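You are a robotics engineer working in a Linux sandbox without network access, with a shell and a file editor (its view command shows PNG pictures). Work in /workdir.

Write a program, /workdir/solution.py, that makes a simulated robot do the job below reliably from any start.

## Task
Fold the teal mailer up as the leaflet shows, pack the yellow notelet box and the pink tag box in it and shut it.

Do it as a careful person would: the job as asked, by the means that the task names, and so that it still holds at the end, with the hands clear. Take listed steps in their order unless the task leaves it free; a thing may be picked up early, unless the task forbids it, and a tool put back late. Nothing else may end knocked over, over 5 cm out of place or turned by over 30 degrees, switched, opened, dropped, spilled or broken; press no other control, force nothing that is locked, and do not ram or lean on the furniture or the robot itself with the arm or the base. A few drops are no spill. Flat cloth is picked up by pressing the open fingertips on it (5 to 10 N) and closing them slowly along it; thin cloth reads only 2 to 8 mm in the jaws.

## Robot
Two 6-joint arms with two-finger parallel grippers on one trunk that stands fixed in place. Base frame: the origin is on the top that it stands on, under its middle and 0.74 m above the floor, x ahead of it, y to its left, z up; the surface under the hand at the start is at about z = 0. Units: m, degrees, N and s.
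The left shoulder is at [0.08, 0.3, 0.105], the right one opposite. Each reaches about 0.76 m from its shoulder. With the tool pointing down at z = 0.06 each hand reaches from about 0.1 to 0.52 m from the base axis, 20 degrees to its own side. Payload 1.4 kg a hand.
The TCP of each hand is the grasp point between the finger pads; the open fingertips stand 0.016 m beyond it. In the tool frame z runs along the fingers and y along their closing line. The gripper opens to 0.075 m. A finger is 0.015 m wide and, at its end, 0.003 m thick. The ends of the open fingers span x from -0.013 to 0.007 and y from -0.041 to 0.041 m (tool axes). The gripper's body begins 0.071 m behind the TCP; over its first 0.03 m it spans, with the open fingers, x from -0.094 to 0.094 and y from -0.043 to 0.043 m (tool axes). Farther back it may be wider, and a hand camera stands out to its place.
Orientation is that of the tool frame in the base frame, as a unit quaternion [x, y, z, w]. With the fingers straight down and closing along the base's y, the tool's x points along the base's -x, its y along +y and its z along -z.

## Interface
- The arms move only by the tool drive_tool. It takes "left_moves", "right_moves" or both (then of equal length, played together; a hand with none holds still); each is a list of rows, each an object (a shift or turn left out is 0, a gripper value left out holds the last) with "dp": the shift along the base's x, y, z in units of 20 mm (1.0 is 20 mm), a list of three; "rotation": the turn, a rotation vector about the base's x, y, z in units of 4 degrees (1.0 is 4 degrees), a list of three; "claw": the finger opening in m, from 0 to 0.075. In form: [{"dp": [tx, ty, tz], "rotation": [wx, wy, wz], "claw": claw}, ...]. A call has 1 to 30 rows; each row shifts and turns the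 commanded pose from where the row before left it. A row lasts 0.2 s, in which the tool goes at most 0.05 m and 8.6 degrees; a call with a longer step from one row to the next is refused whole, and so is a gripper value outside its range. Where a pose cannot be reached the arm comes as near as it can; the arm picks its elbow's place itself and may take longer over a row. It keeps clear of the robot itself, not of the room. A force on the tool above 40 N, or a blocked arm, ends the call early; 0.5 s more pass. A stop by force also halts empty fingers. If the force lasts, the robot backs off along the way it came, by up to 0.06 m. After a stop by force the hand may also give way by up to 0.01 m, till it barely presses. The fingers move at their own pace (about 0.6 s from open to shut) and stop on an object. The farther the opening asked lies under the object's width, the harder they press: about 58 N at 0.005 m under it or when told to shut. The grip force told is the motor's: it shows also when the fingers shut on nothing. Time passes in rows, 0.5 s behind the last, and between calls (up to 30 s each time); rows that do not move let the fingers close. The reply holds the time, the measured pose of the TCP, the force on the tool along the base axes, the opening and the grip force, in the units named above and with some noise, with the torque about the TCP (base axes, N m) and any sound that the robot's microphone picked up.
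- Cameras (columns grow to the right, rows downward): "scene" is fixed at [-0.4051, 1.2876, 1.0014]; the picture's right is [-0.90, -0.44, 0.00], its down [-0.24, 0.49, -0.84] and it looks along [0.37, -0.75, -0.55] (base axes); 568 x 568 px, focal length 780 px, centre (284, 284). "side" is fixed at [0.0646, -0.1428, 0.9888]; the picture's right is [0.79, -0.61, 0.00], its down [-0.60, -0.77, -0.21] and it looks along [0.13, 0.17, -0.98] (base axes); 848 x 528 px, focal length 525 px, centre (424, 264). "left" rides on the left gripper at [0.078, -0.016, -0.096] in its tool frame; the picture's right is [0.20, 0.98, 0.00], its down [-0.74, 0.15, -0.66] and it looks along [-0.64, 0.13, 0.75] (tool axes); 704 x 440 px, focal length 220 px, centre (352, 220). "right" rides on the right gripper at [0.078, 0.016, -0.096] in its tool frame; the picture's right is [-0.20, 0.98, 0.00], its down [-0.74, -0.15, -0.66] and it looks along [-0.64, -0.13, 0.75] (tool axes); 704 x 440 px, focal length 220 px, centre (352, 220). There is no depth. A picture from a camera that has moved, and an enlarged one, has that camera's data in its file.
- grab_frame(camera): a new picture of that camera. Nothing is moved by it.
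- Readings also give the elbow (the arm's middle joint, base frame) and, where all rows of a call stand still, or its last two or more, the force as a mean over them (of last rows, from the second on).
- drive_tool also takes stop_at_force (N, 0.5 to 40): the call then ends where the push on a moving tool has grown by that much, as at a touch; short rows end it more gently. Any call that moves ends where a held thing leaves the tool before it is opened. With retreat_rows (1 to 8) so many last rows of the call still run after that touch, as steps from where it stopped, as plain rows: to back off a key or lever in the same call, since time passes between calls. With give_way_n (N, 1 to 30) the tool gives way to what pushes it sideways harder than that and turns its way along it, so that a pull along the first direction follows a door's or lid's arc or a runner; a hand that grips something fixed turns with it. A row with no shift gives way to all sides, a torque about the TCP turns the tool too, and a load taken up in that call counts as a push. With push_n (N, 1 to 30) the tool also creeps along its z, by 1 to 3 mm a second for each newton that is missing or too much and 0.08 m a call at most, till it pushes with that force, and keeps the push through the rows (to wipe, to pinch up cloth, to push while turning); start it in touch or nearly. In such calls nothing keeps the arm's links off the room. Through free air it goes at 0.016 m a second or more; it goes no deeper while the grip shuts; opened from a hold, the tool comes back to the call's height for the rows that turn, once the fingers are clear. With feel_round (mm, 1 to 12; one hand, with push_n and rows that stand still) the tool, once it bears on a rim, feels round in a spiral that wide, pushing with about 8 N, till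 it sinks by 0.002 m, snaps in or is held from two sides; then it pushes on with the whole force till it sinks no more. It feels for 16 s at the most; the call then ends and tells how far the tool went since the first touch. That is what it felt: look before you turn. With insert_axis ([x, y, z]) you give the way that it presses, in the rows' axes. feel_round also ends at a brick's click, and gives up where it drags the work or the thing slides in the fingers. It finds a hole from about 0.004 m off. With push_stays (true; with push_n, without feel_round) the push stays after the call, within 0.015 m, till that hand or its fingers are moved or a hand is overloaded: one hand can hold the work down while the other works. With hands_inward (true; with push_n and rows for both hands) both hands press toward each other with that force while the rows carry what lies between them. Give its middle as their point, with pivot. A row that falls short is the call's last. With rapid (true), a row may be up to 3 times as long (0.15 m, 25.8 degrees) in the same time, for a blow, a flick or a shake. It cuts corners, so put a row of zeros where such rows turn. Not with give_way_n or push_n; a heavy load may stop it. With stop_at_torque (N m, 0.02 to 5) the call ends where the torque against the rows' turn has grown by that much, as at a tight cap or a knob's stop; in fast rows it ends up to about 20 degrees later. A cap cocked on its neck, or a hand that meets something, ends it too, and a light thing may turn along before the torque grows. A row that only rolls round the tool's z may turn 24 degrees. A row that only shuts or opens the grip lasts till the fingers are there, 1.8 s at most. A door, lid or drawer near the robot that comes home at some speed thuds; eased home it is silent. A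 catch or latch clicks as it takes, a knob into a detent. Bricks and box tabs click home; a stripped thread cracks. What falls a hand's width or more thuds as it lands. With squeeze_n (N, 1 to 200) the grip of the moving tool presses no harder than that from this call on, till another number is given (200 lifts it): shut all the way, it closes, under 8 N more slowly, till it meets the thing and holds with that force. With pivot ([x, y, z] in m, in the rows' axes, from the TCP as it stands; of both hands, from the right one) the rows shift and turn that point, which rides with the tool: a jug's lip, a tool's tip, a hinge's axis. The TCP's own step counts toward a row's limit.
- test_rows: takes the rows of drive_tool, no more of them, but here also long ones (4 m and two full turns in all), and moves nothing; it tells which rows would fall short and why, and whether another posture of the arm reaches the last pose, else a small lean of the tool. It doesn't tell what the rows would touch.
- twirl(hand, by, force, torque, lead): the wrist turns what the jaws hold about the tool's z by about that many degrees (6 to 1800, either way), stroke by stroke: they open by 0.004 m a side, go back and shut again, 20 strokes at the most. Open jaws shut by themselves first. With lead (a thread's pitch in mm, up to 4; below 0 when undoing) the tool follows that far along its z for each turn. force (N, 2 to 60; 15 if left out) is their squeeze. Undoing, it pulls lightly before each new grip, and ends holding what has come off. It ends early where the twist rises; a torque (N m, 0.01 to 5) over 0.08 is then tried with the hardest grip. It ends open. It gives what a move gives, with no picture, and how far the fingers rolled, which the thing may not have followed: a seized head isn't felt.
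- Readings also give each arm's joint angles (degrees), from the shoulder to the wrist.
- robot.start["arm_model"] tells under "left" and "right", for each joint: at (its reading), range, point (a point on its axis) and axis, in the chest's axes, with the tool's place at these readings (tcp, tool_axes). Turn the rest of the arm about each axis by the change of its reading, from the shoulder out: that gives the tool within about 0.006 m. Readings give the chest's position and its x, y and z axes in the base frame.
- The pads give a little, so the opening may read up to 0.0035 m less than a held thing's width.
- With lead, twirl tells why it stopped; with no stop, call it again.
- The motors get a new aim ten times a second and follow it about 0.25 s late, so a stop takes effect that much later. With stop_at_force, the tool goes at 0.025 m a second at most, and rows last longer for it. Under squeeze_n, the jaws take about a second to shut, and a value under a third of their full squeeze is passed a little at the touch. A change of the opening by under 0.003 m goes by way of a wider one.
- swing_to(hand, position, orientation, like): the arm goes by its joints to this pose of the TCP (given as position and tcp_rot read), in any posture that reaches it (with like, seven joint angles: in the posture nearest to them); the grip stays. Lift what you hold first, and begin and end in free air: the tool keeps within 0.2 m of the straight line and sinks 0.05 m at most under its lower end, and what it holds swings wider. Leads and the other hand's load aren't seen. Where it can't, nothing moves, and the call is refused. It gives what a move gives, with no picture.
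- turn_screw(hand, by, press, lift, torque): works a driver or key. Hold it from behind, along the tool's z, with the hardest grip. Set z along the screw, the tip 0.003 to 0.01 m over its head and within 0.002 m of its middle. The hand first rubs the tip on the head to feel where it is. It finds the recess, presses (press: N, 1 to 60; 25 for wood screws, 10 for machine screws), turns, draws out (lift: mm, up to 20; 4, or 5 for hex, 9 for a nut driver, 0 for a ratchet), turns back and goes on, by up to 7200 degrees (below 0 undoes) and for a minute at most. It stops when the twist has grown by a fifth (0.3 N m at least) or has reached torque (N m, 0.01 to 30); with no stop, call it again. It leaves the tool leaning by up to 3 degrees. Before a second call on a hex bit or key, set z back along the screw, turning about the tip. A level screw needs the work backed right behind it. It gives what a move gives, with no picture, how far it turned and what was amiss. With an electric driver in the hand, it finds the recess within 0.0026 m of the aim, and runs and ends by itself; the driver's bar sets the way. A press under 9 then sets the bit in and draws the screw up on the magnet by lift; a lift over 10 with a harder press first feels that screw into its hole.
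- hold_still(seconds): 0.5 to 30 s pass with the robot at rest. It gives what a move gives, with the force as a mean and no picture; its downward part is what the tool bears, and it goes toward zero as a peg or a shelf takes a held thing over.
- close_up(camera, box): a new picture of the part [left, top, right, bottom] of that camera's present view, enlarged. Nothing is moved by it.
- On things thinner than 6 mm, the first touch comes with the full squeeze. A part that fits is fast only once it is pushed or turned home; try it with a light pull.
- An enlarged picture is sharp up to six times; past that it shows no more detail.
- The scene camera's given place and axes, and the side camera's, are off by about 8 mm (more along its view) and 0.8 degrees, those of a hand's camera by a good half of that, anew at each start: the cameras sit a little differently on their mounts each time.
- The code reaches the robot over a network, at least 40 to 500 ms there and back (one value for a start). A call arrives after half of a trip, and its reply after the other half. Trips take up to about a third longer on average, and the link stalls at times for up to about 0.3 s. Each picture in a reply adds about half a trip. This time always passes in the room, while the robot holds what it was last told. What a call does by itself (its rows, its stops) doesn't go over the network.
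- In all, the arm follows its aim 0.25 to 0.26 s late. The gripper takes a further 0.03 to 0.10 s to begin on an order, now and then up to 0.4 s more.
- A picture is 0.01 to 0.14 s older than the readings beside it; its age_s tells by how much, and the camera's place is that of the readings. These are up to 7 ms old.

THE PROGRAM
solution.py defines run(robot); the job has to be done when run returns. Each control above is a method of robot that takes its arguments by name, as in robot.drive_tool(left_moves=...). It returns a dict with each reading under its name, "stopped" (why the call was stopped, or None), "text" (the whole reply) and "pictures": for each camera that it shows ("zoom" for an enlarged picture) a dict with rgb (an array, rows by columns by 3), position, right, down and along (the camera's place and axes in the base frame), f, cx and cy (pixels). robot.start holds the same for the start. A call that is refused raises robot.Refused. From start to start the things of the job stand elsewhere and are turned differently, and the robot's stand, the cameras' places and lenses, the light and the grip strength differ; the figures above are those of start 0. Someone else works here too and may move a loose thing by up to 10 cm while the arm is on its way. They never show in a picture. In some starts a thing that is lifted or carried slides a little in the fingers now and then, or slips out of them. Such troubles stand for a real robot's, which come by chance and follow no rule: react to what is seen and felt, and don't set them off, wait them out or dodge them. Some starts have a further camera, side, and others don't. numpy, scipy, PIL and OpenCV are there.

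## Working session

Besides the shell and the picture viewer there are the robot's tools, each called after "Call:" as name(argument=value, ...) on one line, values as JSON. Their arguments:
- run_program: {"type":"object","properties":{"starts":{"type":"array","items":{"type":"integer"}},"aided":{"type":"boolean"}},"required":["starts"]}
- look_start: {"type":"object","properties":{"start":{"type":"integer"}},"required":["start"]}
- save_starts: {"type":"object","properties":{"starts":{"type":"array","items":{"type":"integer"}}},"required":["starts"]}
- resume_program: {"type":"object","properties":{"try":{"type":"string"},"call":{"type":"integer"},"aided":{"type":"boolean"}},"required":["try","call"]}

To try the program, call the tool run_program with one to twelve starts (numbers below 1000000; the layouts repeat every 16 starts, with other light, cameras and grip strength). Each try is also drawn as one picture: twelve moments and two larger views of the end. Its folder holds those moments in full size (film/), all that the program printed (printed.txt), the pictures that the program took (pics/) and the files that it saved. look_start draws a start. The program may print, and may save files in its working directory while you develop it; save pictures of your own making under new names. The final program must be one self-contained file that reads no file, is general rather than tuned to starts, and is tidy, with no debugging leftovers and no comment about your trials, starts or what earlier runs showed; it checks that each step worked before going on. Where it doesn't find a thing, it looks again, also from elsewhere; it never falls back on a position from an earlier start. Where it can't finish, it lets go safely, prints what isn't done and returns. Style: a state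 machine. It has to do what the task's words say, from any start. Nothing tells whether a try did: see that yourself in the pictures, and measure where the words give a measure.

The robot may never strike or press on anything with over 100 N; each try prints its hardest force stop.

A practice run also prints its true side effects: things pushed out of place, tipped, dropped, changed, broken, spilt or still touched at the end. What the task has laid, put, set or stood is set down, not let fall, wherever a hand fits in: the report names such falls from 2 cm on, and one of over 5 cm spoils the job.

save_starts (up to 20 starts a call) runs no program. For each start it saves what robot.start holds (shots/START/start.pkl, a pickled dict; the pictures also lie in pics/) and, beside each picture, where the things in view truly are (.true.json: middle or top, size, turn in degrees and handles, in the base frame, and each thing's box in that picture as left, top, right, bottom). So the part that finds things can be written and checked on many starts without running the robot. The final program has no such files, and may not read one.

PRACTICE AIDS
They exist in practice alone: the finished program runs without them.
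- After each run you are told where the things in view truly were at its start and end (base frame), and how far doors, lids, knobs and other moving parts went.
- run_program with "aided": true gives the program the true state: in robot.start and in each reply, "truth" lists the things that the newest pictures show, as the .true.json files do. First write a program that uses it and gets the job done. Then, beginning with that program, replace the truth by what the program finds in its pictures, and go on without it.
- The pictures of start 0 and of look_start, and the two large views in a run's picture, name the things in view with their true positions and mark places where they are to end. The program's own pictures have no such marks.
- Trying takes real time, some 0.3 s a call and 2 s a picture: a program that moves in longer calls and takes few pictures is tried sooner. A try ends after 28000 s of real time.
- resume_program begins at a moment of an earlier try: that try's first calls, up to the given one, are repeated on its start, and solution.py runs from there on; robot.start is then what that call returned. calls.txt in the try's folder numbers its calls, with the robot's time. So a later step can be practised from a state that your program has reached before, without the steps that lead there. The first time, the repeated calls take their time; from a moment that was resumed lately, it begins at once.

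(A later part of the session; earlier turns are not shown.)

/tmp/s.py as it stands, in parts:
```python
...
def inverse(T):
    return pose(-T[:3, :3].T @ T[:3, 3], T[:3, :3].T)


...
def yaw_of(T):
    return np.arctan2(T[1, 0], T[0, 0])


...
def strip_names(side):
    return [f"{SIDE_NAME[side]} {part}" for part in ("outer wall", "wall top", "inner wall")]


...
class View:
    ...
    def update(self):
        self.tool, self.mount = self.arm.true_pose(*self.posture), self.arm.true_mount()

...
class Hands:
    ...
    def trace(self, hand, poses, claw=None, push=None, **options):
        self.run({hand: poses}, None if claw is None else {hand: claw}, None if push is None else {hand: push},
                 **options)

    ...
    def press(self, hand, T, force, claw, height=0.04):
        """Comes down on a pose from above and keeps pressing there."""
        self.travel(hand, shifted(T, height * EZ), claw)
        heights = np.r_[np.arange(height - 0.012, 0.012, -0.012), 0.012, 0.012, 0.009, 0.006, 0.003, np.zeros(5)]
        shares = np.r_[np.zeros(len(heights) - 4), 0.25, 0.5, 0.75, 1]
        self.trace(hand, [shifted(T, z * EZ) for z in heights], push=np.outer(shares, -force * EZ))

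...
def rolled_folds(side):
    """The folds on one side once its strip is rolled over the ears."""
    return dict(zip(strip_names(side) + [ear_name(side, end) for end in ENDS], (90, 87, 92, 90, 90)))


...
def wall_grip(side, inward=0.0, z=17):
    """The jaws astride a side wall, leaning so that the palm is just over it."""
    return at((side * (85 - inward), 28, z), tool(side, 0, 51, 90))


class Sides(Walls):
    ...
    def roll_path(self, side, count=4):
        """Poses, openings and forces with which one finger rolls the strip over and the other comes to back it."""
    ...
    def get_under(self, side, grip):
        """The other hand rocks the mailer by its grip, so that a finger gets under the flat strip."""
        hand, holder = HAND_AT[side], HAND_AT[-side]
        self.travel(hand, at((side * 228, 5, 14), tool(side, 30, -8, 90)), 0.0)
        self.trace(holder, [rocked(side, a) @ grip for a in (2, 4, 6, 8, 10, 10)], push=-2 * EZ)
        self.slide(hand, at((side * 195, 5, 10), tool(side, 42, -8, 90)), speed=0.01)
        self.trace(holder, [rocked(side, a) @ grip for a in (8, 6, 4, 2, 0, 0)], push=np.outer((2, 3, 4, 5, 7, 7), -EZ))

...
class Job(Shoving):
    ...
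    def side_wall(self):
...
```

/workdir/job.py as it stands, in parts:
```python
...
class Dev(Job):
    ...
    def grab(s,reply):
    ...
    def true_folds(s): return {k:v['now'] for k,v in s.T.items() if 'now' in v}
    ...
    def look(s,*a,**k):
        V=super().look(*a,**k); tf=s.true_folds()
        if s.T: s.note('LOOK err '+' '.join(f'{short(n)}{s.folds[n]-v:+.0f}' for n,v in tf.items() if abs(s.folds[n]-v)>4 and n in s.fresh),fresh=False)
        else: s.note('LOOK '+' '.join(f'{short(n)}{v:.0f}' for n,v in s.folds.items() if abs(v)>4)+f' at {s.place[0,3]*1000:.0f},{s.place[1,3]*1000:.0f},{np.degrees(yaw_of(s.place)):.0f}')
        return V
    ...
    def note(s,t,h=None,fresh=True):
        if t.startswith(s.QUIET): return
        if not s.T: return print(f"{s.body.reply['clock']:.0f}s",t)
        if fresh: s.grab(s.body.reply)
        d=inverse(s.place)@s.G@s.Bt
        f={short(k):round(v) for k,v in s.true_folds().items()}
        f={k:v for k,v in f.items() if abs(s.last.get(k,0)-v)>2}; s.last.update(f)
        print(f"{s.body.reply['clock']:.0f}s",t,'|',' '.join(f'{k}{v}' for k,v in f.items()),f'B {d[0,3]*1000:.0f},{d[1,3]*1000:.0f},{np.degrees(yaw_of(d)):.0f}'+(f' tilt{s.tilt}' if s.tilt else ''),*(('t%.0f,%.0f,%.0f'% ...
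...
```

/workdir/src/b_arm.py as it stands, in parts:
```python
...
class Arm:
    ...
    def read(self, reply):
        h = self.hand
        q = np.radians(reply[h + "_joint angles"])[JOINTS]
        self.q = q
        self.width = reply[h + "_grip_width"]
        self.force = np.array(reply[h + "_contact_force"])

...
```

View /workdir/v/a.png

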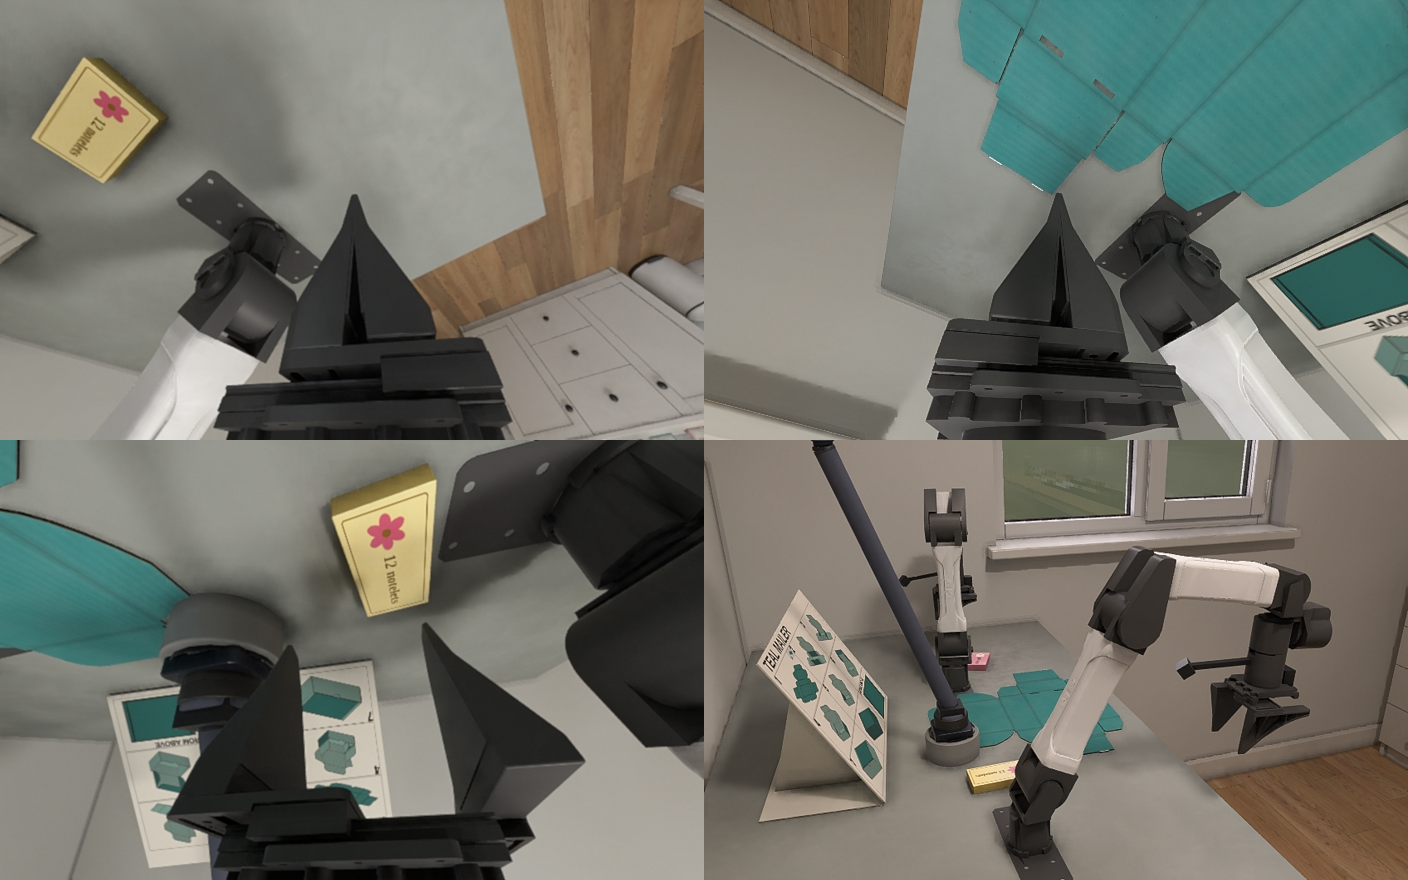

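```bash
cd /workdir; for s in 71 32; do echo "#### $s"; cat runs/075_start$s/log.txt | cut -c1-150 | grep -v "^kept\|fit \|left the tool" | awk '/== side_wall/{p=1} p' | grep -v "grasp\|box seen\|inside\| down \|released\|rocked\| under \| grip "; done; cat src/j_lid.py
```

```text
#### 71
== side_wall
838s curled | row90 rwtt99 riw29 lbe91 B -3,3,-3 t76,32,30
849s shut 0.0084 | rfe90 rwtt70 riw110 bw82 rbe90 B -7,-0,0 tilt2 t80,31,20
    856s {'heard': 'click, click'}
856s pressed 0.0089 | rwtt85 riw95 B -6,-0,1 tilt1 t84,28,8
880s LOOK err  |  B -2,1,0
== side_wall
905s curled | low90 lwtt90 liw39 B 0,7,-2 t-77,34,30
916s shut 0.0082 | lfe90 lwtt68 liw112 B 6,5,-1 tilt1 t-81,30,19
    921s {'heard': 'click, click'}
921s pressed 0.0096 | lwtt89 liw91 B 5,4,-2 t-86,29,10
945s LOOK err  |  B -2,1,0
== fill
952s right room 20 tilt 10 lean False |  B -2,1,0
969s over 0.0539 |  B -2,1,0 t4,1,90
997s LOOK err  |  B -2,1,0
== fill
1001s left room 13 tilt 0 lean False |  B -2,1,0
1008s travel room -1 |  B -2,1,0 t-321,3,35
1014s over 0.0439 |  B 10,2,-4 t-1,-1,93
1040s LOOK err  |  B -2,1,-0
== shut
1063s width 0.0053 | rlwg172 B -10,-3,-0 t53,62,97
1067s travel room -4 |  B -7,1,-3 t-155,65,142
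1078s width 0.0 |  B -9,14,-9 t-49,71,98
1092s width 0.0002 |  B -3,23,-10 t-44,78,95
1107s width 0.0 |  B -3,27,-10 t-43,82,96
shut: the left lid wing did not fold
1139s LOOK err  |  B -2,-1,1
== shut
1164s width 0.0038 | rlwg172 B -15,11,1 t47,78,98
1169s travel room -4 |  B -5,5,-4 tilt1 t-170,100,143
1180s width 0.0064 | llwg172 B 0,-11,-0 t-55,54,100
1192s tuck 36 r 42 | rlwg103 tf43 l50 B 0,-0,1 t20,-30,145
1194s tuck 73 r 45 | tf76 B 0,-0,1 t21,-24,119
1196s tuck 100 r 34 | tf102 B -1,2,2 t13,-7,111
1199s tuck 115 r 30 | tf116 B -1,2,2 t12,-2,110
1209s backed | llwg103 tf110 l54 B -1,11,3 t17,80,35
1213s entered | tf88 l88 B 3,4,4 t17,-22,65
1218s pressed | tf81 l98 B 3,3,4 t19,-21,64
1259s LOOK err  |  B -1,-0,0
== finish
1325s LOOK err llwg+11 |  B -1,1,-0
END []
#### 32
== side_wall
750s curled | lbe88 riw31 row90 rwtt99 B -3,1,1 t76,36,30
760s shut 0.0086 | bw82 riw109 rfe90 rwtt71 B -10,2,1 tilt3 t77,32,22
    764s {'heard': 'click, click'}
764s pressed 0.0103 | riw93 rwtt87 B -2,-0,2 t87,27,8
788s LOOK err  |  B -3,-0,0
== side_wall
812s curled | lbe92 lwtt90 low90 liw37 B -1,4,-1 t-76,33,32
823s shut 0.0086 | lwtt71 liw110 lfe90 B 3,5,-0 tilt1 t-81,30,18
828s pressed 0.0101 |  B 1,7,-0 t-89,29,12
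    834s {'heard': 'click, click'}
834s pressed 0.0098 | lwtt89 liw90 B 4,6,-1 t-88,29,9
857s LOOK err  |  B -2,-0,0
== fill
862s left room 20 tilt 10 lean False |  B -2,-0,0
877s over 0.0538 |  B -2,-0,0 t-3,1,93
904s LOOK err  |  B -2,-1,0
== fill
908s right room 20 tilt 0 lean False |  B -2,-1,0
916s travel room -0 |  B -2,-1,0 t304,16,34
921s over 0.044 |  B -12,-1,3 t0,-2,93
948s LOOK err  |  B -2,-1,0
== shut
971s width 0.0044 | rlwg172 B -6,-6,-2 t56,57,99
975s travel room -3 |  B -6,-1,-3 tilt1 t-153,66,145
986s width 0.0051 | llwg172 B -0,-8,-0 t-52,58,100
999s tuck 34 r 43 | tf40 l49 rlwg103 B -3,-5,-0 t17,-30,150
1001s tuck 73 r 47 | tf78 B -4,-3,-0 t19,-25,120
1003s tuck 93 r 44 | tf91 B -6,8,5 tilt3 t16,-1,118
1004s tuck 99 r 37 |  B -8,18,11 tilt7 t14,17,121
1013s backed | llwg103 tf112 l42 B 3,-1,1 t16,71,32
1017s entered | tf106 l85 B 3,-2,1 t20,-22,68
1022s pressed | tf80 l98 B 3,-2,2 t20,-25,64
1084s LOOK err rlwg+5 |  B -0,-2,0
== finish
1155s LOOK err llwg+12 rlwg+13 |  B -1,-1,-0
END []


# ---------------------------------------------------------------- the lid

AJAR = 40


def lid_pose(lean, wall=85):
    """Where the lid has gone from the flat blank when it leans forward by this angle from upright."""
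    return panel_poses({"back wall": wall, "lid": lean + 90 - wall})["lid"]


def wing_grip(side, u=54, front=3.0, rear=0.0, s=50, way=25):
    """The jaws astride the lid's side, their tips at these heights (mm) over its outer face."""
    return shifted(grip_on(side * u, LID_FOLD + s, 90 - side * (90 - way), -side), (front + rear - CARD) / 2 * MM * EZ)


def ridge_grip(lean, tuck, r, s):
    """The right hand astride the tuck flap's fold, its fingertips r and s (mm) from it: its pose and opening."""
    lid = lid_pose(lean)
    front = carry(lid @ about("tuck flap", tuck), np.array([15, TUCK_FOLD + r, 0]) * MM)
    rear = carry(lid, np.array([15, TUCK_FOLD - s, 0]) * MM)
    across = rear - front
    R = tool(1, 40, np.degrees(np.arctan2(across[2], across[1])))
    return at((front + rear) / 2 / MM, R), np.linalg.norm(across) - 0.002


def backstop(v, z=35):
    return at((18, v, z), tool(-1, 52, -8))


class Lid(Packing):
    """Folds the wings and the tuck flap and shuts the lid."""

    def hold_lid(self, side):
        """Pinches the upright lid across its flat wing. Returns the grip on the flat blank."""
        grip = wing_grip(side, 60)
        self.pinch(HAND_AT[side], panel_poses(self.folds)["lid"] @ grip)
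        return grip

    def roll_wing(self, side, held):
        """One finger rolls the wing over, the other comes behind the lid, and they pinch the two together."""
        hand = HAND_AT[side]

        def lid():
            return self.here(partner(hand)) @ inverse(held)

        # the way out, the heights of the two fingertips, and the force inward and forward
        stages = np.array([(110, -28, -28, 0, 0), (108, -4, -6, 0, 1), (106, 16, -4, 1, 4), (98, 27, -6, 2, 3),
                           (80, 31, -9, 3, 1), (60, 28, -11, 2, -1), (54, 15, -7, 0, -1), (54, 1.5, 1.5, 0, 0)])
        for _ in range(3):
            self.travel(hand, lid() @ wing_grip(side, *stages[0, :3]), 0.0)
            for first, last in ((0, 2), (2, 3), (3, 5), (5, 7)):
                steps, T = between(stages[first:last + 1], 4), lid()
                self.trace(hand, [T @ wing_grip(side, *step[:3]) for step in steps], (steps[:, 1] - steps[:, 2]) * MM,
                           np.c_[-side * steps[:, 3], np.zeros(len(steps)), steps[:, 4]] @ T[:3, :3].T)
            self.trace(hand, [lid() @ wing_grip(side)] * 2, [0, 0], still=1)
            self.note(f"width {self.body.arms[hand].width}", hand)
            if self.holds(hand, 2):
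                self.folds[wing_name(side)] = 172
                return inverse(lid()) @ self.here(hand)
            self.leave_lid(side)
        raise Trouble(f"the {wing_name(side)} did not fold")

    def leave_lid(self, side):
        hand = HAND_AT[side]
        self.withdraw(hand, -100 * self.here(hand)[:3, 2], claw=0.04)

    def fold_wings(self):
        """Each hand holds the lid while the other folds its wing; then both bring the wings into the mailer."""
        right = self.roll_wing(1, self.hold_lid(-1))
        self.leave_lid(-1)
        self.slide("right", lid_pose(-5) @ right, speed=0.004)
        grips = {"left": self.roll_wing(-1, right), "right": right}
        self.run({hand: [lid_pose(lean) @ G for lean in range(-5, AJAR + 1, 3)] for hand, G in grips.items()},
                 pushes={hand: -1.5 * EZ for hand in HANDS})
        self.folds["lid"] = AJAR + 5
        self.leave_lid(1)
        self.folds[wing_name(1)] = 100
        return grips["left"]

    def roll_tuck(self, held):
        """One finger rolls the tuck flap over until the jaws are astride its fold."""
        lid, R = lid_pose(AJAR), ridge_grip(AJAR, 115, 38, 42)[0][:3, :3]

        def moved():
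            return self.here("left") @ inverse(lid @ held)

        def finger(angle, over=2):
            """Its pose, opening and force at an angle of the flap."""
            flap = lid @ about("tuck flap", angle)
            radius, claw, force = (np.interp(angle, (0, 15, 50, 75, 95, 116), values) for values in (
                (42, 42, 41, 39, 38, 38), (40, 46, 60, 66, 60, 44), (2, 7, 6, 4, 3, 2)))
            point = carry(flap, np.array([15, TUCK_FOLD + radius, -over]) * MM) / MM
            return moved() @ at(point, R, -EY, claw * MM), claw * MM, force * flap[:3, 2]

        self.travel("right", finger(0, 25)[0], 0.04)
        self.slide("right", finger(0)[0], speed=0.008)
        angle = 0
        for _ in range(7):
            goal = min(angle + 32, 116)
            poses, claws, forces = zip(*[finger(a) for a in np.linspace(angle, goal, 7)[1:]])
            self.trace("right", poses, claws, forces)
            _, along, over = carry(inverse(moved() @ lid), self.tip("right", -EY) * MM) / MM
            angle = np.degrees(np.arctan2(over, along - TUCK_FOLD))
            self.note(f"tuck {angle:.0f} r {np.hypot(over, along - TUCK_FOLD):.0f}", "right")
            if goal == 116:
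                break
        if angle < 90:
            raise Trouble("the tuck flap did not fold")
        hinge = carry(lid, LID_FOLD * MM * EY)
        shift = carry(moved(), hinge) - hinge
        self.place = self.place @ flat_pose(shift[0], shift[1], yaw_of(moved()))
        self.folds["tuck flap"] = 108
        self.leave_lid(-1)
        self.folds[wing_name(-1)] = 100

    def shut_lid(self):
        """Against the left hand behind the mailer, the right one steers the flap in and presses the lid home."""
        self.travel("left", backstop(97, 45), 0.0)
        self.slide("left", backstop(81), speed=0.008)
        self.trace("left", [backstop(v) for v in (78, 75, 73, 71, 70, 70)], push=np.outer((0, 1, 2, 2, 3, 3), -EY))
        self.note("backed", "left")
        poses, claws = zip(*[ridge_grip(*step) for step in between(
            [(AJAR, 115, 38, 42), (52, 115, 38, 44), (62, 113, 36, 46), (68, 108, 30, 46), (75, 102, 23, 46)], 4)])
        self.trace("right", poses, claws, [(0, 2, -4)] * len(poses), still=1)
        self.note("entered", "right")
        self.withdraw("left", (0, 15, 0), (-50, 10, 50))
        # the height of the rear fingertip, the lean, the opening and the force
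        steps = between([(76, 14, 46, 3), (72, 2, 58, 4), (66, -8, 58, 5), (60, -11, 58, 7), (59, -11, 58, 9)], 3)
        self.trace("right", [at((15, 0, z), tool(1, 40, lean), EY, claw * MM) for z, lean, claw, _ in steps],
                   steps[:, 2] * MM, np.outer(steps[:, 3], -EZ), still=1)
        self.note("pressed", "right")
        self.wait(15)
        self.withdraw("right", (0, 0, 50))
        self.folds.update({"back wall": 87, "lid": 95, "tuck flap": 85})

    def square_up(self):
        """Presses the front and back walls toward each other until they stay upright."""
        def finger(end, v, z=35):
            return at((5 * end, v * end, z), tool(-end, 55, -8 * end))

        def both(steps):
            return {HAND_AT[-end]: [finger(end, v) for v in steps] for end in ENDS}

        for end in (1, -1):
            self.travel(HAND_AT[-end], finger(end, 90, 45), 0.0)
        steps = 85, 80, 76, 73, 70, 68, 66, 64, 63, 63
        force = np.interp(steps, (63, 72), (5, 0))
        self.run(both(steps), pushes={HAND_AT[-end]: np.outer(force, -end * EY) for end in ENDS}, still=1)
        self.wait(20)
        self.run(both((66, 72, 80, 90)))
        for hand in HANDS:
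            self.leave(hand)
```

```bash
cd /workdir; cat > kc.sh <<'E'
#!/bin/bash
# kept states of a run with their call numbers
d=$(ls -d runs/$1*); cat $d/printed.txt $d/log.txt 2>/dev/null | grep "^kept" | while read a n t; do awk -v t=$t -v n=$n '$4=="hold_still" && ($2-t)^2<0.05 {print n,$1}' $d/calls.txt; done | tr '\n' ';'; echo
E
for s in 25 28 40 71 32; do bash kc.sh 075_start$s; done
cat > x1.py <<'E'
from job import *
class X(Dev):
    def roll_strip(self, side, grip, release):
        hand, clicks = HAND_AT[side], self.body.clicks
        poses, claws, forces = self.roll_path(side)
        self.get_under(side, grip)
        self.folds.update(rolled_folds(side))
        self.trace(hand, poses[:28], claws[:28], forces[:28])
        self.note("curled", hand)
        release()
        openings = np.array([36, 34, 28, 22, 16, 10, 4, 0])
        self.trace(hand, poses[28:] + [wall_grip(side, max(0, w - 10) / 2) for w in openings],
                     np.r_[claws[28:], openings * MM], np.r_[forces[28:], np.zeros((len(openings), 3))], still=3)
        arm=self.body.arms[hand]
        def n(t):
            self.last={}; f=self.true_folds(); self.grab(self.body.reply); f=self.true_folds(); d=inverse(self.place)@self.G@self.Bt
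            print(t,f"w{arm.width*1000:.1f} g{self.body.reply[hand+'_grasp_force']} F{arm.force}",[f[k] for k in strip_names(side)],'tilt',self.tilt,np.round(self.tip(hand)),f'B {d[0,3]*1000:.0f},{d[1,3]*1000:.0f},{np.degrees(yaw_of(d)):.0f}')
        n('shut')
        for force in (20, 25, 30):
            if self.body.clicks > clicks: break
            self.trace(hand, [wall_grip(side)] * 3, 0.014); n('open')
            self.trace(hand, [wall_grip(side, z=z) for z in (15, 13, 11, 9, 9, 9, 9, 9)], still=2, point=PALM_EDGE,
                       push=np.outer((0.1, 0.2, 0.3, 0.4, 0.6, 0.8, 1, 1), -force * EZ)); n('pressed')
            for w in (0.0105,0.007,0.012):
                self.trace(hand, [wall_grip(side, z=9)]*3, w, -force*EZ, point=PALM_EDGE); n(f'claw {w}')
        self.trace(hand, [wall_grip(side, z=13)] * 3); n('end')
E
cat > solution.py <<'E'
import sys; sys.path.insert(0,'/workdir')
from x1 import *
def run(robot):
    j=X(robot,'075_start25/side_wall1.pkl'); j.QUIET=('fit','grip','rocked','under'); j.side_wall(); j.look(); j.side_wall()
E
```

```text
survey1.pkl 1;clear1.pkl 102;bring1.pkl 114;bring2.pkl 133;bring3.pkl 152;bring4.pkl 171;settle1.pkl 172;first_ear1.pkl 219;walls1.pkl 243;front_wall1.pkl 278;front_ear1.pkl 295;front_ear2.pkl 323;side_wall1.pkl 355;side_wall2.pkl 389;side_wall3.pkl 417;side_wall4.pkl 437;side_wall5.pkl 459;side_wall6.pkl 487;side_wall7.pkl 511;
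survey1.pkl 1;clear1.pkl 54;bring1.pkl 55;bring2.pkl 74;settle1.pkl 75;first_ear1.pkl 117;walls1.pkl 141;front_wall1.pkl 176;front_ear1.pkl 194;front_ear2.pkl 222;side_wall1.pkl 255;side_wall2.pkl 285;fill1.pkl 317;
survey1.pkl 1;clear1.pkl 58;bring1.pkl 70;bring2.pkl 92;bring3.pkl 111;bring4.pkl 129;bring5.pkl 148;settle1.pkl 149;first_ear1.pkl 196;walls1.pkl 221;front_wall1.pkl 255;front_ear1.pkl 273;front_ear2.pkl 299;side_wall1.pkl 331;side_wall2.pkl 363;side_wall3.pkl 386;
survey1.pkl 1;clear1.pkl 58;bring1.pkl 70;bring2.pkl 90;bring3.pkl 109;bring4.pkl 129;settle1.pkl 130;first_ear1.pkl 177;walls1.pkl 203;front_wall1.pkl 237;front_ear1.pkl 254;front_ear2.pkl 280;side_wall1.pkl 312;side_wall2.pkl 343;fill1.pkl 371;fill2.pkl 393;shut1.pkl 412;shut2.pkl 457;finish1.pkl 503;
survey1.pkl 1;clear1.pkl 59;bring1.pkl 71;bring2.pkl 88;bring3.pkl 103;settle1.pkl 104;first_ear1.pkl 150;walls1.pkl 174;front_wall1.pkl 208;front_ear1.pkl 225;front_ear2.pkl 251;side_wall1.pkl 282;side_wall2.pkl 309;fill1.pkl 339;fill2.pkl 359;shut1.pkl 379;finish1.pkl 431;
```

Call:
resume_program(try="075_start25", call=355, aided=true)

```text
start 25: the program ran to its end; ended at 1054 s after 53 calls; force stops 0; side effects: none; picture: runs/076_start25/film.png
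truly, at the start (base frame, m): teal mailer middle [0.328, -0.158, 0.002], turned 92.0 degrees; yellow notelet box middle [0.109, -0.465, 0.009], turned -34.0 degrees; teal mailer inside top [0.324, -0.158, 0.003], turned 92.0 degrees; pink tag box middle [0.274, 0.22, 0.009], turned -17.0 degrees; teal mailer left front ear middle [0.416, -0.265, 0.002], turned to -0.0 degrees (shut 90.0, open 0.0); teal mailer left wall top middle [0.334, -0.308, 0.002], turned to 0.0 degrees (shut 90.0, open 0.0); teal mailer left outer wall middle [0.332, -0.276, 0.002], turned to -0.0 degrees (shut 90.0, open 0.0); teal mailer left inner wall middle [0.335, -0.34, 0.002], turned to 0.0 degrees (shut 90.0, open 0.0); teal mailer front wall middle [0.413, -0.155, 0.002], turned to 0.0 degrees (shut 90.0, open 0.0); teal mailer left back ear middle [0.248, -0.271, 0.002], turned to 0.0 degrees (shut 90.0, open 0.0); teal mailer back wall middle [0.243, -0.161, 0.002], turned to -0.0 degrees (shut 90.0, open 0.0); teal mailer left lid wing middle [0.162, -0.262, 0.002], turned to 0.0 degrees (shut 90.0, open 0.0); teal mailer right front ear middle [0.409, -0.045, 0.002], turned to -0.0 degrees (shut 90.0, open 0.0); teal mailer right outer wall middle [0.324, -0.041, 0.002], turned to -0.0 degrees (shut 90.0, open 0.0); teal mailer lid middle [0.159, -0.164, 0.002], turned to -0.0 degrees (shut 90.0, open 0.0); teal mailer right inner wall middle [0.322, 0.023, 0.002], turned to 0.0 degrees (shut 90.0, open 0.0)
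truly, at the end (base frame, m): teal mailer middle [0.237, -0.005, 0.002], turned -89.0 degrees; yellow notelet box middle [0.109, -0.465, 0.009], turned -34.0 degrees; teal mailer inside top [0.241, -0.005, 0.003], turned -89.0 degrees; pink tag box middle [0.26, 0.308, 0.009], turned 1.0 degrees; teal mailer right lid wing middle [0.307, -0.103, 0.115], turned to 1.0 degrees (shut 90.0, open 0.0); teal mailer left lid wing middle [0.305, 0.094, 0.115], turned to 0.1 degrees (shut 90.0, open 0.0); teal mailer right wall top middle [0.238, -0.09, 0.06], turned to 83.1 degrees (shut 90.0, open 0.0); teal mailer left wall top middle [0.236, 0.08, 0.06], turned to 87.1 degrees (shut 90.0, open 0.0); teal mailer right outer wall middle [0.238, -0.094, 0.031], turned to 89.5 degrees (shut 90.0, open 0.0); teal mailer right back ear middle [0.273, -0.09, 0.032], turned to 89.4 degrees (shut 90.0, open 0.0); teal mailer right inner wall middle [0.238, -0.087, 0.032], turned to 96.2 degrees (shut 90.0, open 0.0); teal mailer left outer wall middle [0.236, 0.083, 0.031], turned to 89.5 degrees (shut 90.0, open 0.0); teal mailer right front ear middle [0.205, -0.091, 0.031], turned to 89.5 degrees (shut 90.0, open 0.0); teal mailer left back ear middle [0.271, 0.08, 0.032], turned to 89.5 degrees (shut 90.0, open 0.0); teal mailer left inner wall middle [0.236, 0.076, 0.031], turned to 92.2 degrees (shut 90.0, open 0.0); teal mailer left front ear middle [0.202, 0.08, 0.031], turned to 89.5 degrees (shut 90.0, open 0.0)
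truly, parts that move: teal mailer left front ear turns from 90 (shut) to 0 (open) degrees: -0 at the start, -29.4 to 165.1 on the way, 89.5 at the end; teal mailer left wall top turns from 90 (shut) to 0 (open) degrees: 0 at the start, -0.2 to 89.9 on the way, 87.1 at the end; teal mailer left outer wall turns from 90 (shut) to 0 (open) degrees: -0 at the start, -0.1 to 90.5 on the way, 89.5 at the end; teal mailer left inner wall turns from 90 (shut) to 0 (open) degrees: 0 at the start, 0 to 109.8 on the way, 92.2 at the end; teal mailer front wall turns from 90 (shut) to 0 (open) degrees: 0 at the start, 0 to 147.3 on the way, 86.3 at the end; teal mailer left back ear turns from 90 (shut) to 0 (open) degrees: 0 at the start, 0 to 172 on the way, 89.5 at the end; teal mailer back wall turns from 90 (shut) to 0 (open) degrees: -0 at the start, -0 to 87 on the way, 83.8 at the end; teal mailer left lid wing turns from 90 (shut) to 0 (open) degrees: 0 at the start, 0 to 0.2 on the way, 0.1 at the end
956s curled | lbe93 bw87 row90 riw28 rwtt99 B -7,-2,-5 t75,33,33
    966s {'stopped in row 14 (right hand)': 'the held thing left the tool; the commanded pose is now the measured one'}
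shut w8.3 g48.4 F[-0.2  2.3  2.7] [90.0, 68.3, 111.7] tilt 2 [80. 31. 21.] B -6,-7,1
open w15.0 g2.4 F[-0.5 -2.2  5.9] [89.9, 71.0, 102.1] tilt 0 [85. 29. 17.] B 2,-7,-0
    970s {'stopped in row 1 (right hand)': 'the held thing left the tool; the commanded pose is now the measured one'}
    971s {'stopped in row 2 (right hand)': 'the held thing left the tool; the commanded pose is now the measured one'}
pressed w14.4 g1.6 F[-1.6 -2.3 27.4] [89.4, 72.0, 102.3] tilt 0 [85. 28. 11.] B -1,-7,1
claw 0.0105 w12.8 g18.1 F[-3.  -3.6 28.3] [90.2, 70.0, 104.4] tilt 0 [86. 29. 11.] B -2,-7,1
claw 0.007 w12.8 g18.0 F[-1.7 -4.2 27.4] [90.3, 69.8, 104.8] tilt 0 [84. 29. 12.] B -2,-7,1
    978s {'heard': 'click, click'}
claw 0.012 w12.1 g0.4 F[-2.3 -2.6 24.7] [89.6, 80.5, 98.7] tilt 0 [84. 30. 10.] B -5,-8,2
end w12.0 g0.0 F[ 0.4  0.6 -0.9] [89.6, 81.4, 97.8] tilt 0 [81. 29. 16.] B -3,-9,2
1002s LOOK err riw-6 rwtt+6 | lfe94 fw86 lbe93 bw83 rfe90 row90 riw98 rbe90 rwtt81 B -1,1,-0
1026s curled | lwtt88 low90 liw41 B 1,6,-0 t-77,34,31
shut w8.6 g48.4 F[-0.8 -3.3  1.6] [89.9, 70.3, 109.8] tilt 1 [-81.  29.  18.] B 6,3,-1
open w13.2 g5.0 F[-0.5  1.9 -0.3] [89.5, 70.5, 104.3] tilt 0 [-83.  28.  18.] B 2,4,-0
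pressed w14.1 g1.1 F[-2.9  1.3 26.8] [89.4, 71.9, 102.6] tilt 0 [-84.  28.  12.] B 4,4,-1
claw 0.0105 w12.6 g18.1 F[-3.2  3.1 30.3] [90.4, 69.4, 105.3] tilt 0 [-84.  28.  12.] B 4,5,-1
claw 0.007 w8.7 g28.0 F[-3.5  0.6 27.4] [89.9, 72.3, 107.8] tilt 1 [-85.  29.  13.] B 5,6,-0
    1047s {'heard': 'click, click'}
claw 0.012 w11.7 g0.1 F[-2.5 -0.3 24.4] [89.5, 86.6, 92.8] tilt 1 [-85.  28.  11.] B 5,6,-0
end w11.7 g0.0 F[-0.2  0.3 -0.4] [89.5, 87.1, 92.2] tilt 0 [-84.  28.  14.] B 4,4,-1
```

```bash
cd /workdir; for s in 37 71 40 25 28 32; do d=runs/075_start$s; echo $s $(stat -c %y $d/survey1.pkl | cut -c12-19) $(stat -c %y $d/side_wall1.pkl 2>/dev/null| cut -c12-19) $(stat -c %y $d/log.txt | cut -c12-19); done; ls -la --time-style=full-iso runs/076_start25 | cut -c30-120; uptime
```

```text
37 17:21:04 17:25:30
71 17:20:47 17:41:10 17:55:02
40 17:20:47 17:44:51 19:21:45
25 17:20:47 17:43:08 17:53:42
28 17:21:04 17:39:39 18:51:33
32 17:20:44 17:39:05 17:50:13

 4096 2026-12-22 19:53:08.788956160 +0000 .
 4096 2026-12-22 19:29:03.392887061 +0000 ..
 9204 1970-01-01 00:00:00.000000000 +0000 calls.txt
 4096 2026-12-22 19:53:08.716956157 +0000 film
12487 1970-01-01 00:00:00.000000000 +0000 film.png
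71927 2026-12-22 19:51:01.922365813 +0000 look11.pkl
 4096 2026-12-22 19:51:01.813822471 +0000 pics
 1886 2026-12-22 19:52:28.592954239 +0000 printed.txt
  200 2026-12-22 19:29:03.398513402 +0000 solution.py
 19:54:29 up  7:41,  0 users,  load average: 0.00, 0.00, 0.00
```

```bash
cd /workdir; python - <<'E'
s=open('x1.py').read()
i=s.index("        for force in (20, 25, 30):"); k=s.index("        self.trace(hand, [wall_grip(side, z=13)] * 3); n('end')")
s=s[:i]+'''        def press(claw,forces,t):
            self.trace(hand, [wall_grip(side, z=10)]*len(forces), claw, np.outer(forces,-EZ), point=PALM_EDGE); n(t)
        for attempt in range(2):
            press(0.013,(0,0,2,4,6,8,8),'touch')
            press(0.0,(8,8,8,8,8),'shut')
            press(0.0,(12,16,20,24,28),'load')
            press(0.0118,(28,)*5,'open')
            press(0.0118,(28,)*10,'hold')
            if self.body.clicks > clicks: break
            press(0.0118,(20,12,4),'ease')
'''+s[k:]
open('x1.py','w').write(s)
E
sed -i 's/j.look(); //' solution.py
```

```text
(no output)
```

Call:
resume_program(try="075_start25", call=355, aided=true)

```text
start 25: the program ran to its end; ended at 1035 s after 45 calls; force stops 0; side effects: none; picture: runs/077_start25/film.png
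truly, at the start (base frame, m): teal mailer middle [0.328, -0.158, 0.002], turned 92.0 degrees; yellow notelet box middle [0.109, -0.465, 0.009], turned -34.0 degrees; teal mailer inside top [0.324, -0.158, 0.003], turned 92.0 degrees; pink tag box middle [0.274, 0.22, 0.009], turned -17.0 degrees; teal mailer left front ear middle [0.416, -0.265, 0.002], turned to -0.0 degrees (shut 90.0, open 0.0); teal mailer left wall top middle [0.334, -0.308, 0.002], turned to 0.0 degrees (shut 90.0, open 0.0); teal mailer left outer wall middle [0.332, -0.276, 0.002], turned to -0.0 degrees (shut 90.0, open 0.0); teal mailer left inner wall middle [0.335, -0.34, 0.002], turned to 0.0 degrees (shut 90.0, open 0.0); teal mailer front wall middle [0.413, -0.155, 0.002], turned to 0.0 degrees (shut 90.0, open 0.0); teal mailer left back ear middle [0.248, -0.271, 0.002], turned to 0.0 degrees (shut 90.0, open 0.0); teal mailer back wall middle [0.243, -0.161, 0.002], turned to -0.0 degrees (shut 90.0, open 0.0); teal mailer left lid wing middle [0.162, -0.262, 0.002], turned to 0.0 degrees (shut 90.0, open 0.0); teal mailer right front ear middle [0.409, -0.045, 0.002], turned to -0.0 degrees (shut 90.0, open 0.0); teal mailer right outer wall middle [0.324, -0.041, 0.002], turned to -0.0 degrees (shut 90.0, open 0.0); teal mailer lid middle [0.159, -0.164, 0.002], turned to -0.0 degrees (shut 90.0, open 0.0); teal mailer right inner wall middle [0.322, 0.023, 0.002], turned to 0.0 degrees (shut 90.0, open 0.0)
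truly, at the end (base frame, m): teal mailer middle [0.245, -0.005, 0.002], turned -89.0 degrees; yellow notelet box middle [0.109, -0.465, 0.009], turned -34.0 degrees; teal mailer inside top [0.249, -0.005, 0.003], turned -89.0 degrees; pink tag box middle [0.26, 0.308, 0.009], turned 1.0 degrees; teal mailer right lid wing middle [0.315, -0.103, 0.115], turned to 0.1 degrees (shut 90.0, open 0.0); teal mailer left lid wing middle [0.312, 0.094, 0.115], turned to 0.1 degrees (shut 90.0, open 0.0); teal mailer right wall top middle [0.246, -0.091, 0.06], turned to 87.9 degrees (shut 90.0, open 0.0); teal mailer left wall top middle [0.244, 0.08, 0.06], turned to 88.8 degrees (shut 90.0, open 0.0); teal mailer right outer wall middle [0.246, -0.094, 0.031], turned to 89.5 degrees (shut 90.0, open 0.0); teal mailer left outer wall middle [0.244, 0.083, 0.031], turned to 89.5 degrees (shut 90.0, open 0.0); teal mailer right back ear middle [0.281, -0.09, 0.032], turned to 89.4 degrees (shut 90.0, open 0.0); teal mailer right front ear middle [0.213, -0.091, 0.031], turned to 89.5 degrees (shut 90.0, open 0.0); teal mailer right inner wall middle [0.246, -0.087, 0.031], turned to 91.4 degrees (shut 90.0, open 0.0); teal mailer left back ear middle [0.279, 0.08, 0.032], turned to 89.4 degrees (shut 90.0, open 0.0); teal mailer left inner wall middle [0.244, 0.076, 0.031], turned to 90.5 degrees (shut 90.0, open 0.0); teal mailer left front ear middle [0.21, 0.079, 0.031], turned to 89.5 degrees (shut 90.0, open 0.0)
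truly, parts that move: teal mailer left front ear turns from 90 (shut) to 0 (open) degrees: -0 at the start, -0 to 95.1 on the way, 89.5 at the end; teal mailer left wall top turns from 90 (shut) to 0 (open) degrees: 0 at the start, -0.2 to 91.4 on the way, 88.8 at the end; teal mailer left outer wall turns from 90 (shut) to 0 (open) degrees: -0 at the start, -0 to 90.5 on the way, 89.5 at the end; teal mailer left inner wall turns from 90 (shut) to 0 (open) degrees: 0 at the start, 0 to 113.2 on the way, 90.5 at the end; teal mailer front wall turns from 90 (shut) to 0 (open) degrees: 0 at the start, 0 to 88.4 on the way, 85.9 at the end; teal mailer left back ear turns from 90 (shut) to 0 (open) degrees: 0 at the start, 0 to 93.3 on the way, 89.4 at the end; teal mailer back wall turns from 90 (shut) to 0 (open) degrees: -0 at the start, -0 to 86.9 on the way, 84.1 at the end; teal mailer left lid wing turns from 90 (shut) to 0 (open) degrees: 0 at the start, 0 to 0.1 on the way, 0.1 at the end
956s curled | lbe92 bw87 row90 riw27 rwtt99 B -5,-1,-3 t74,33,33
    966s {'stopped in row 14 (right hand)': 'the held thing left the tool; the commanded pose is now the measured one'}
shut w8.5 g47.9 F[-0.6  0.8  1.9] [89.9, 70.8, 109.4] tilt 2 [79. 32. 22.] B -7,-4,1
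touch w12.7 g1.7 F[-3.1 -2.6 18. ] [90.2, 69.1, 109.5] tilt 0 [80. 31. 17.] B -6,-4,0
shut w8.5 g59.8 F[-2.5 -0.2 15.8] [90.0, 69.5, 110.6] tilt 1 [79. 32. 17.] B -8,-0,-2
load w8.5 g60.1 F[-1.4  0.6 27.6] [90.0, 69.7, 110.4] tilt 1 [85. 30. 11.] B -8,-0,-2
    975s {'heard': 'click, click'}
open w11.6 g0.0 F[ 0.1  1.  24.1] [89.9, 81.3, 98.6] tilt 3 [85. 29.  9.] B -8,-0,-2
hold w11.6 g0.1 F[ 2.5  2.8 23.3] [89.5, 89.0, 91.5] tilt 3 [85. 29.  9.] B -8,-1,-1
end w11.7 g0.0 F[-0.5 -2.3  0. ] [89.5, 88.1, 91.2] tilt 0 [84. 27. 14.] B -2,-3,-2
1006s curled | lfe95 lwtt90 low90 liw38 fw86 lbe93 bw84 rfe90 row90 riw92 rbe90 rwtt88 B -0,-2,-1 t-77,33,31
    1016s {'stopped in row 14 (left hand)': 'the held thing left the tool; the commanded pose is now the measured one'}
shut w8.5 g50.2 F[ 0.  -1.5  1.2] [90.1, 66.8, 113.2] tilt 1 [-80.  30.  18.] B 7,-4,-1
touch w12.9 g1.2 F[-2.   2.2 17.5] [89.6, 69.9, 106.1] tilt 0 [-78.  33.  19.] B 8,1,-0
shut w8.4 g60.3 F[-3.1  0.7 17.8] [90.0, 68.7, 111.3] tilt 1 [-78.  34.  19.] B 10,4,1
load w8.4 g59.9 F[-1.5 -1.6 29.3] [90.0, 68.9, 111.2] tilt 1 [-83.  32.  13.] B 10,4,1
    1025s {'heard': 'click, click'}
open w11.4 g0.1 F[ 1.6 -1.9 22.9] [89.5, 89.8, 90.4] tilt 4 [-86.  30.   8.] B 8,3,2
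hold w11.4 g0.2 F[ 4.   0.  19.8] [89.5, 90.0, 90.4] tilt 4 [-85.  29.   8.] B 8,2,1
end w11.3 g0.5 F[ 0.2 -0.5 -1.2] [89.5, 88.8, 90.5] tilt 0 [-84.  28.  14.] B 3,-2,1
```

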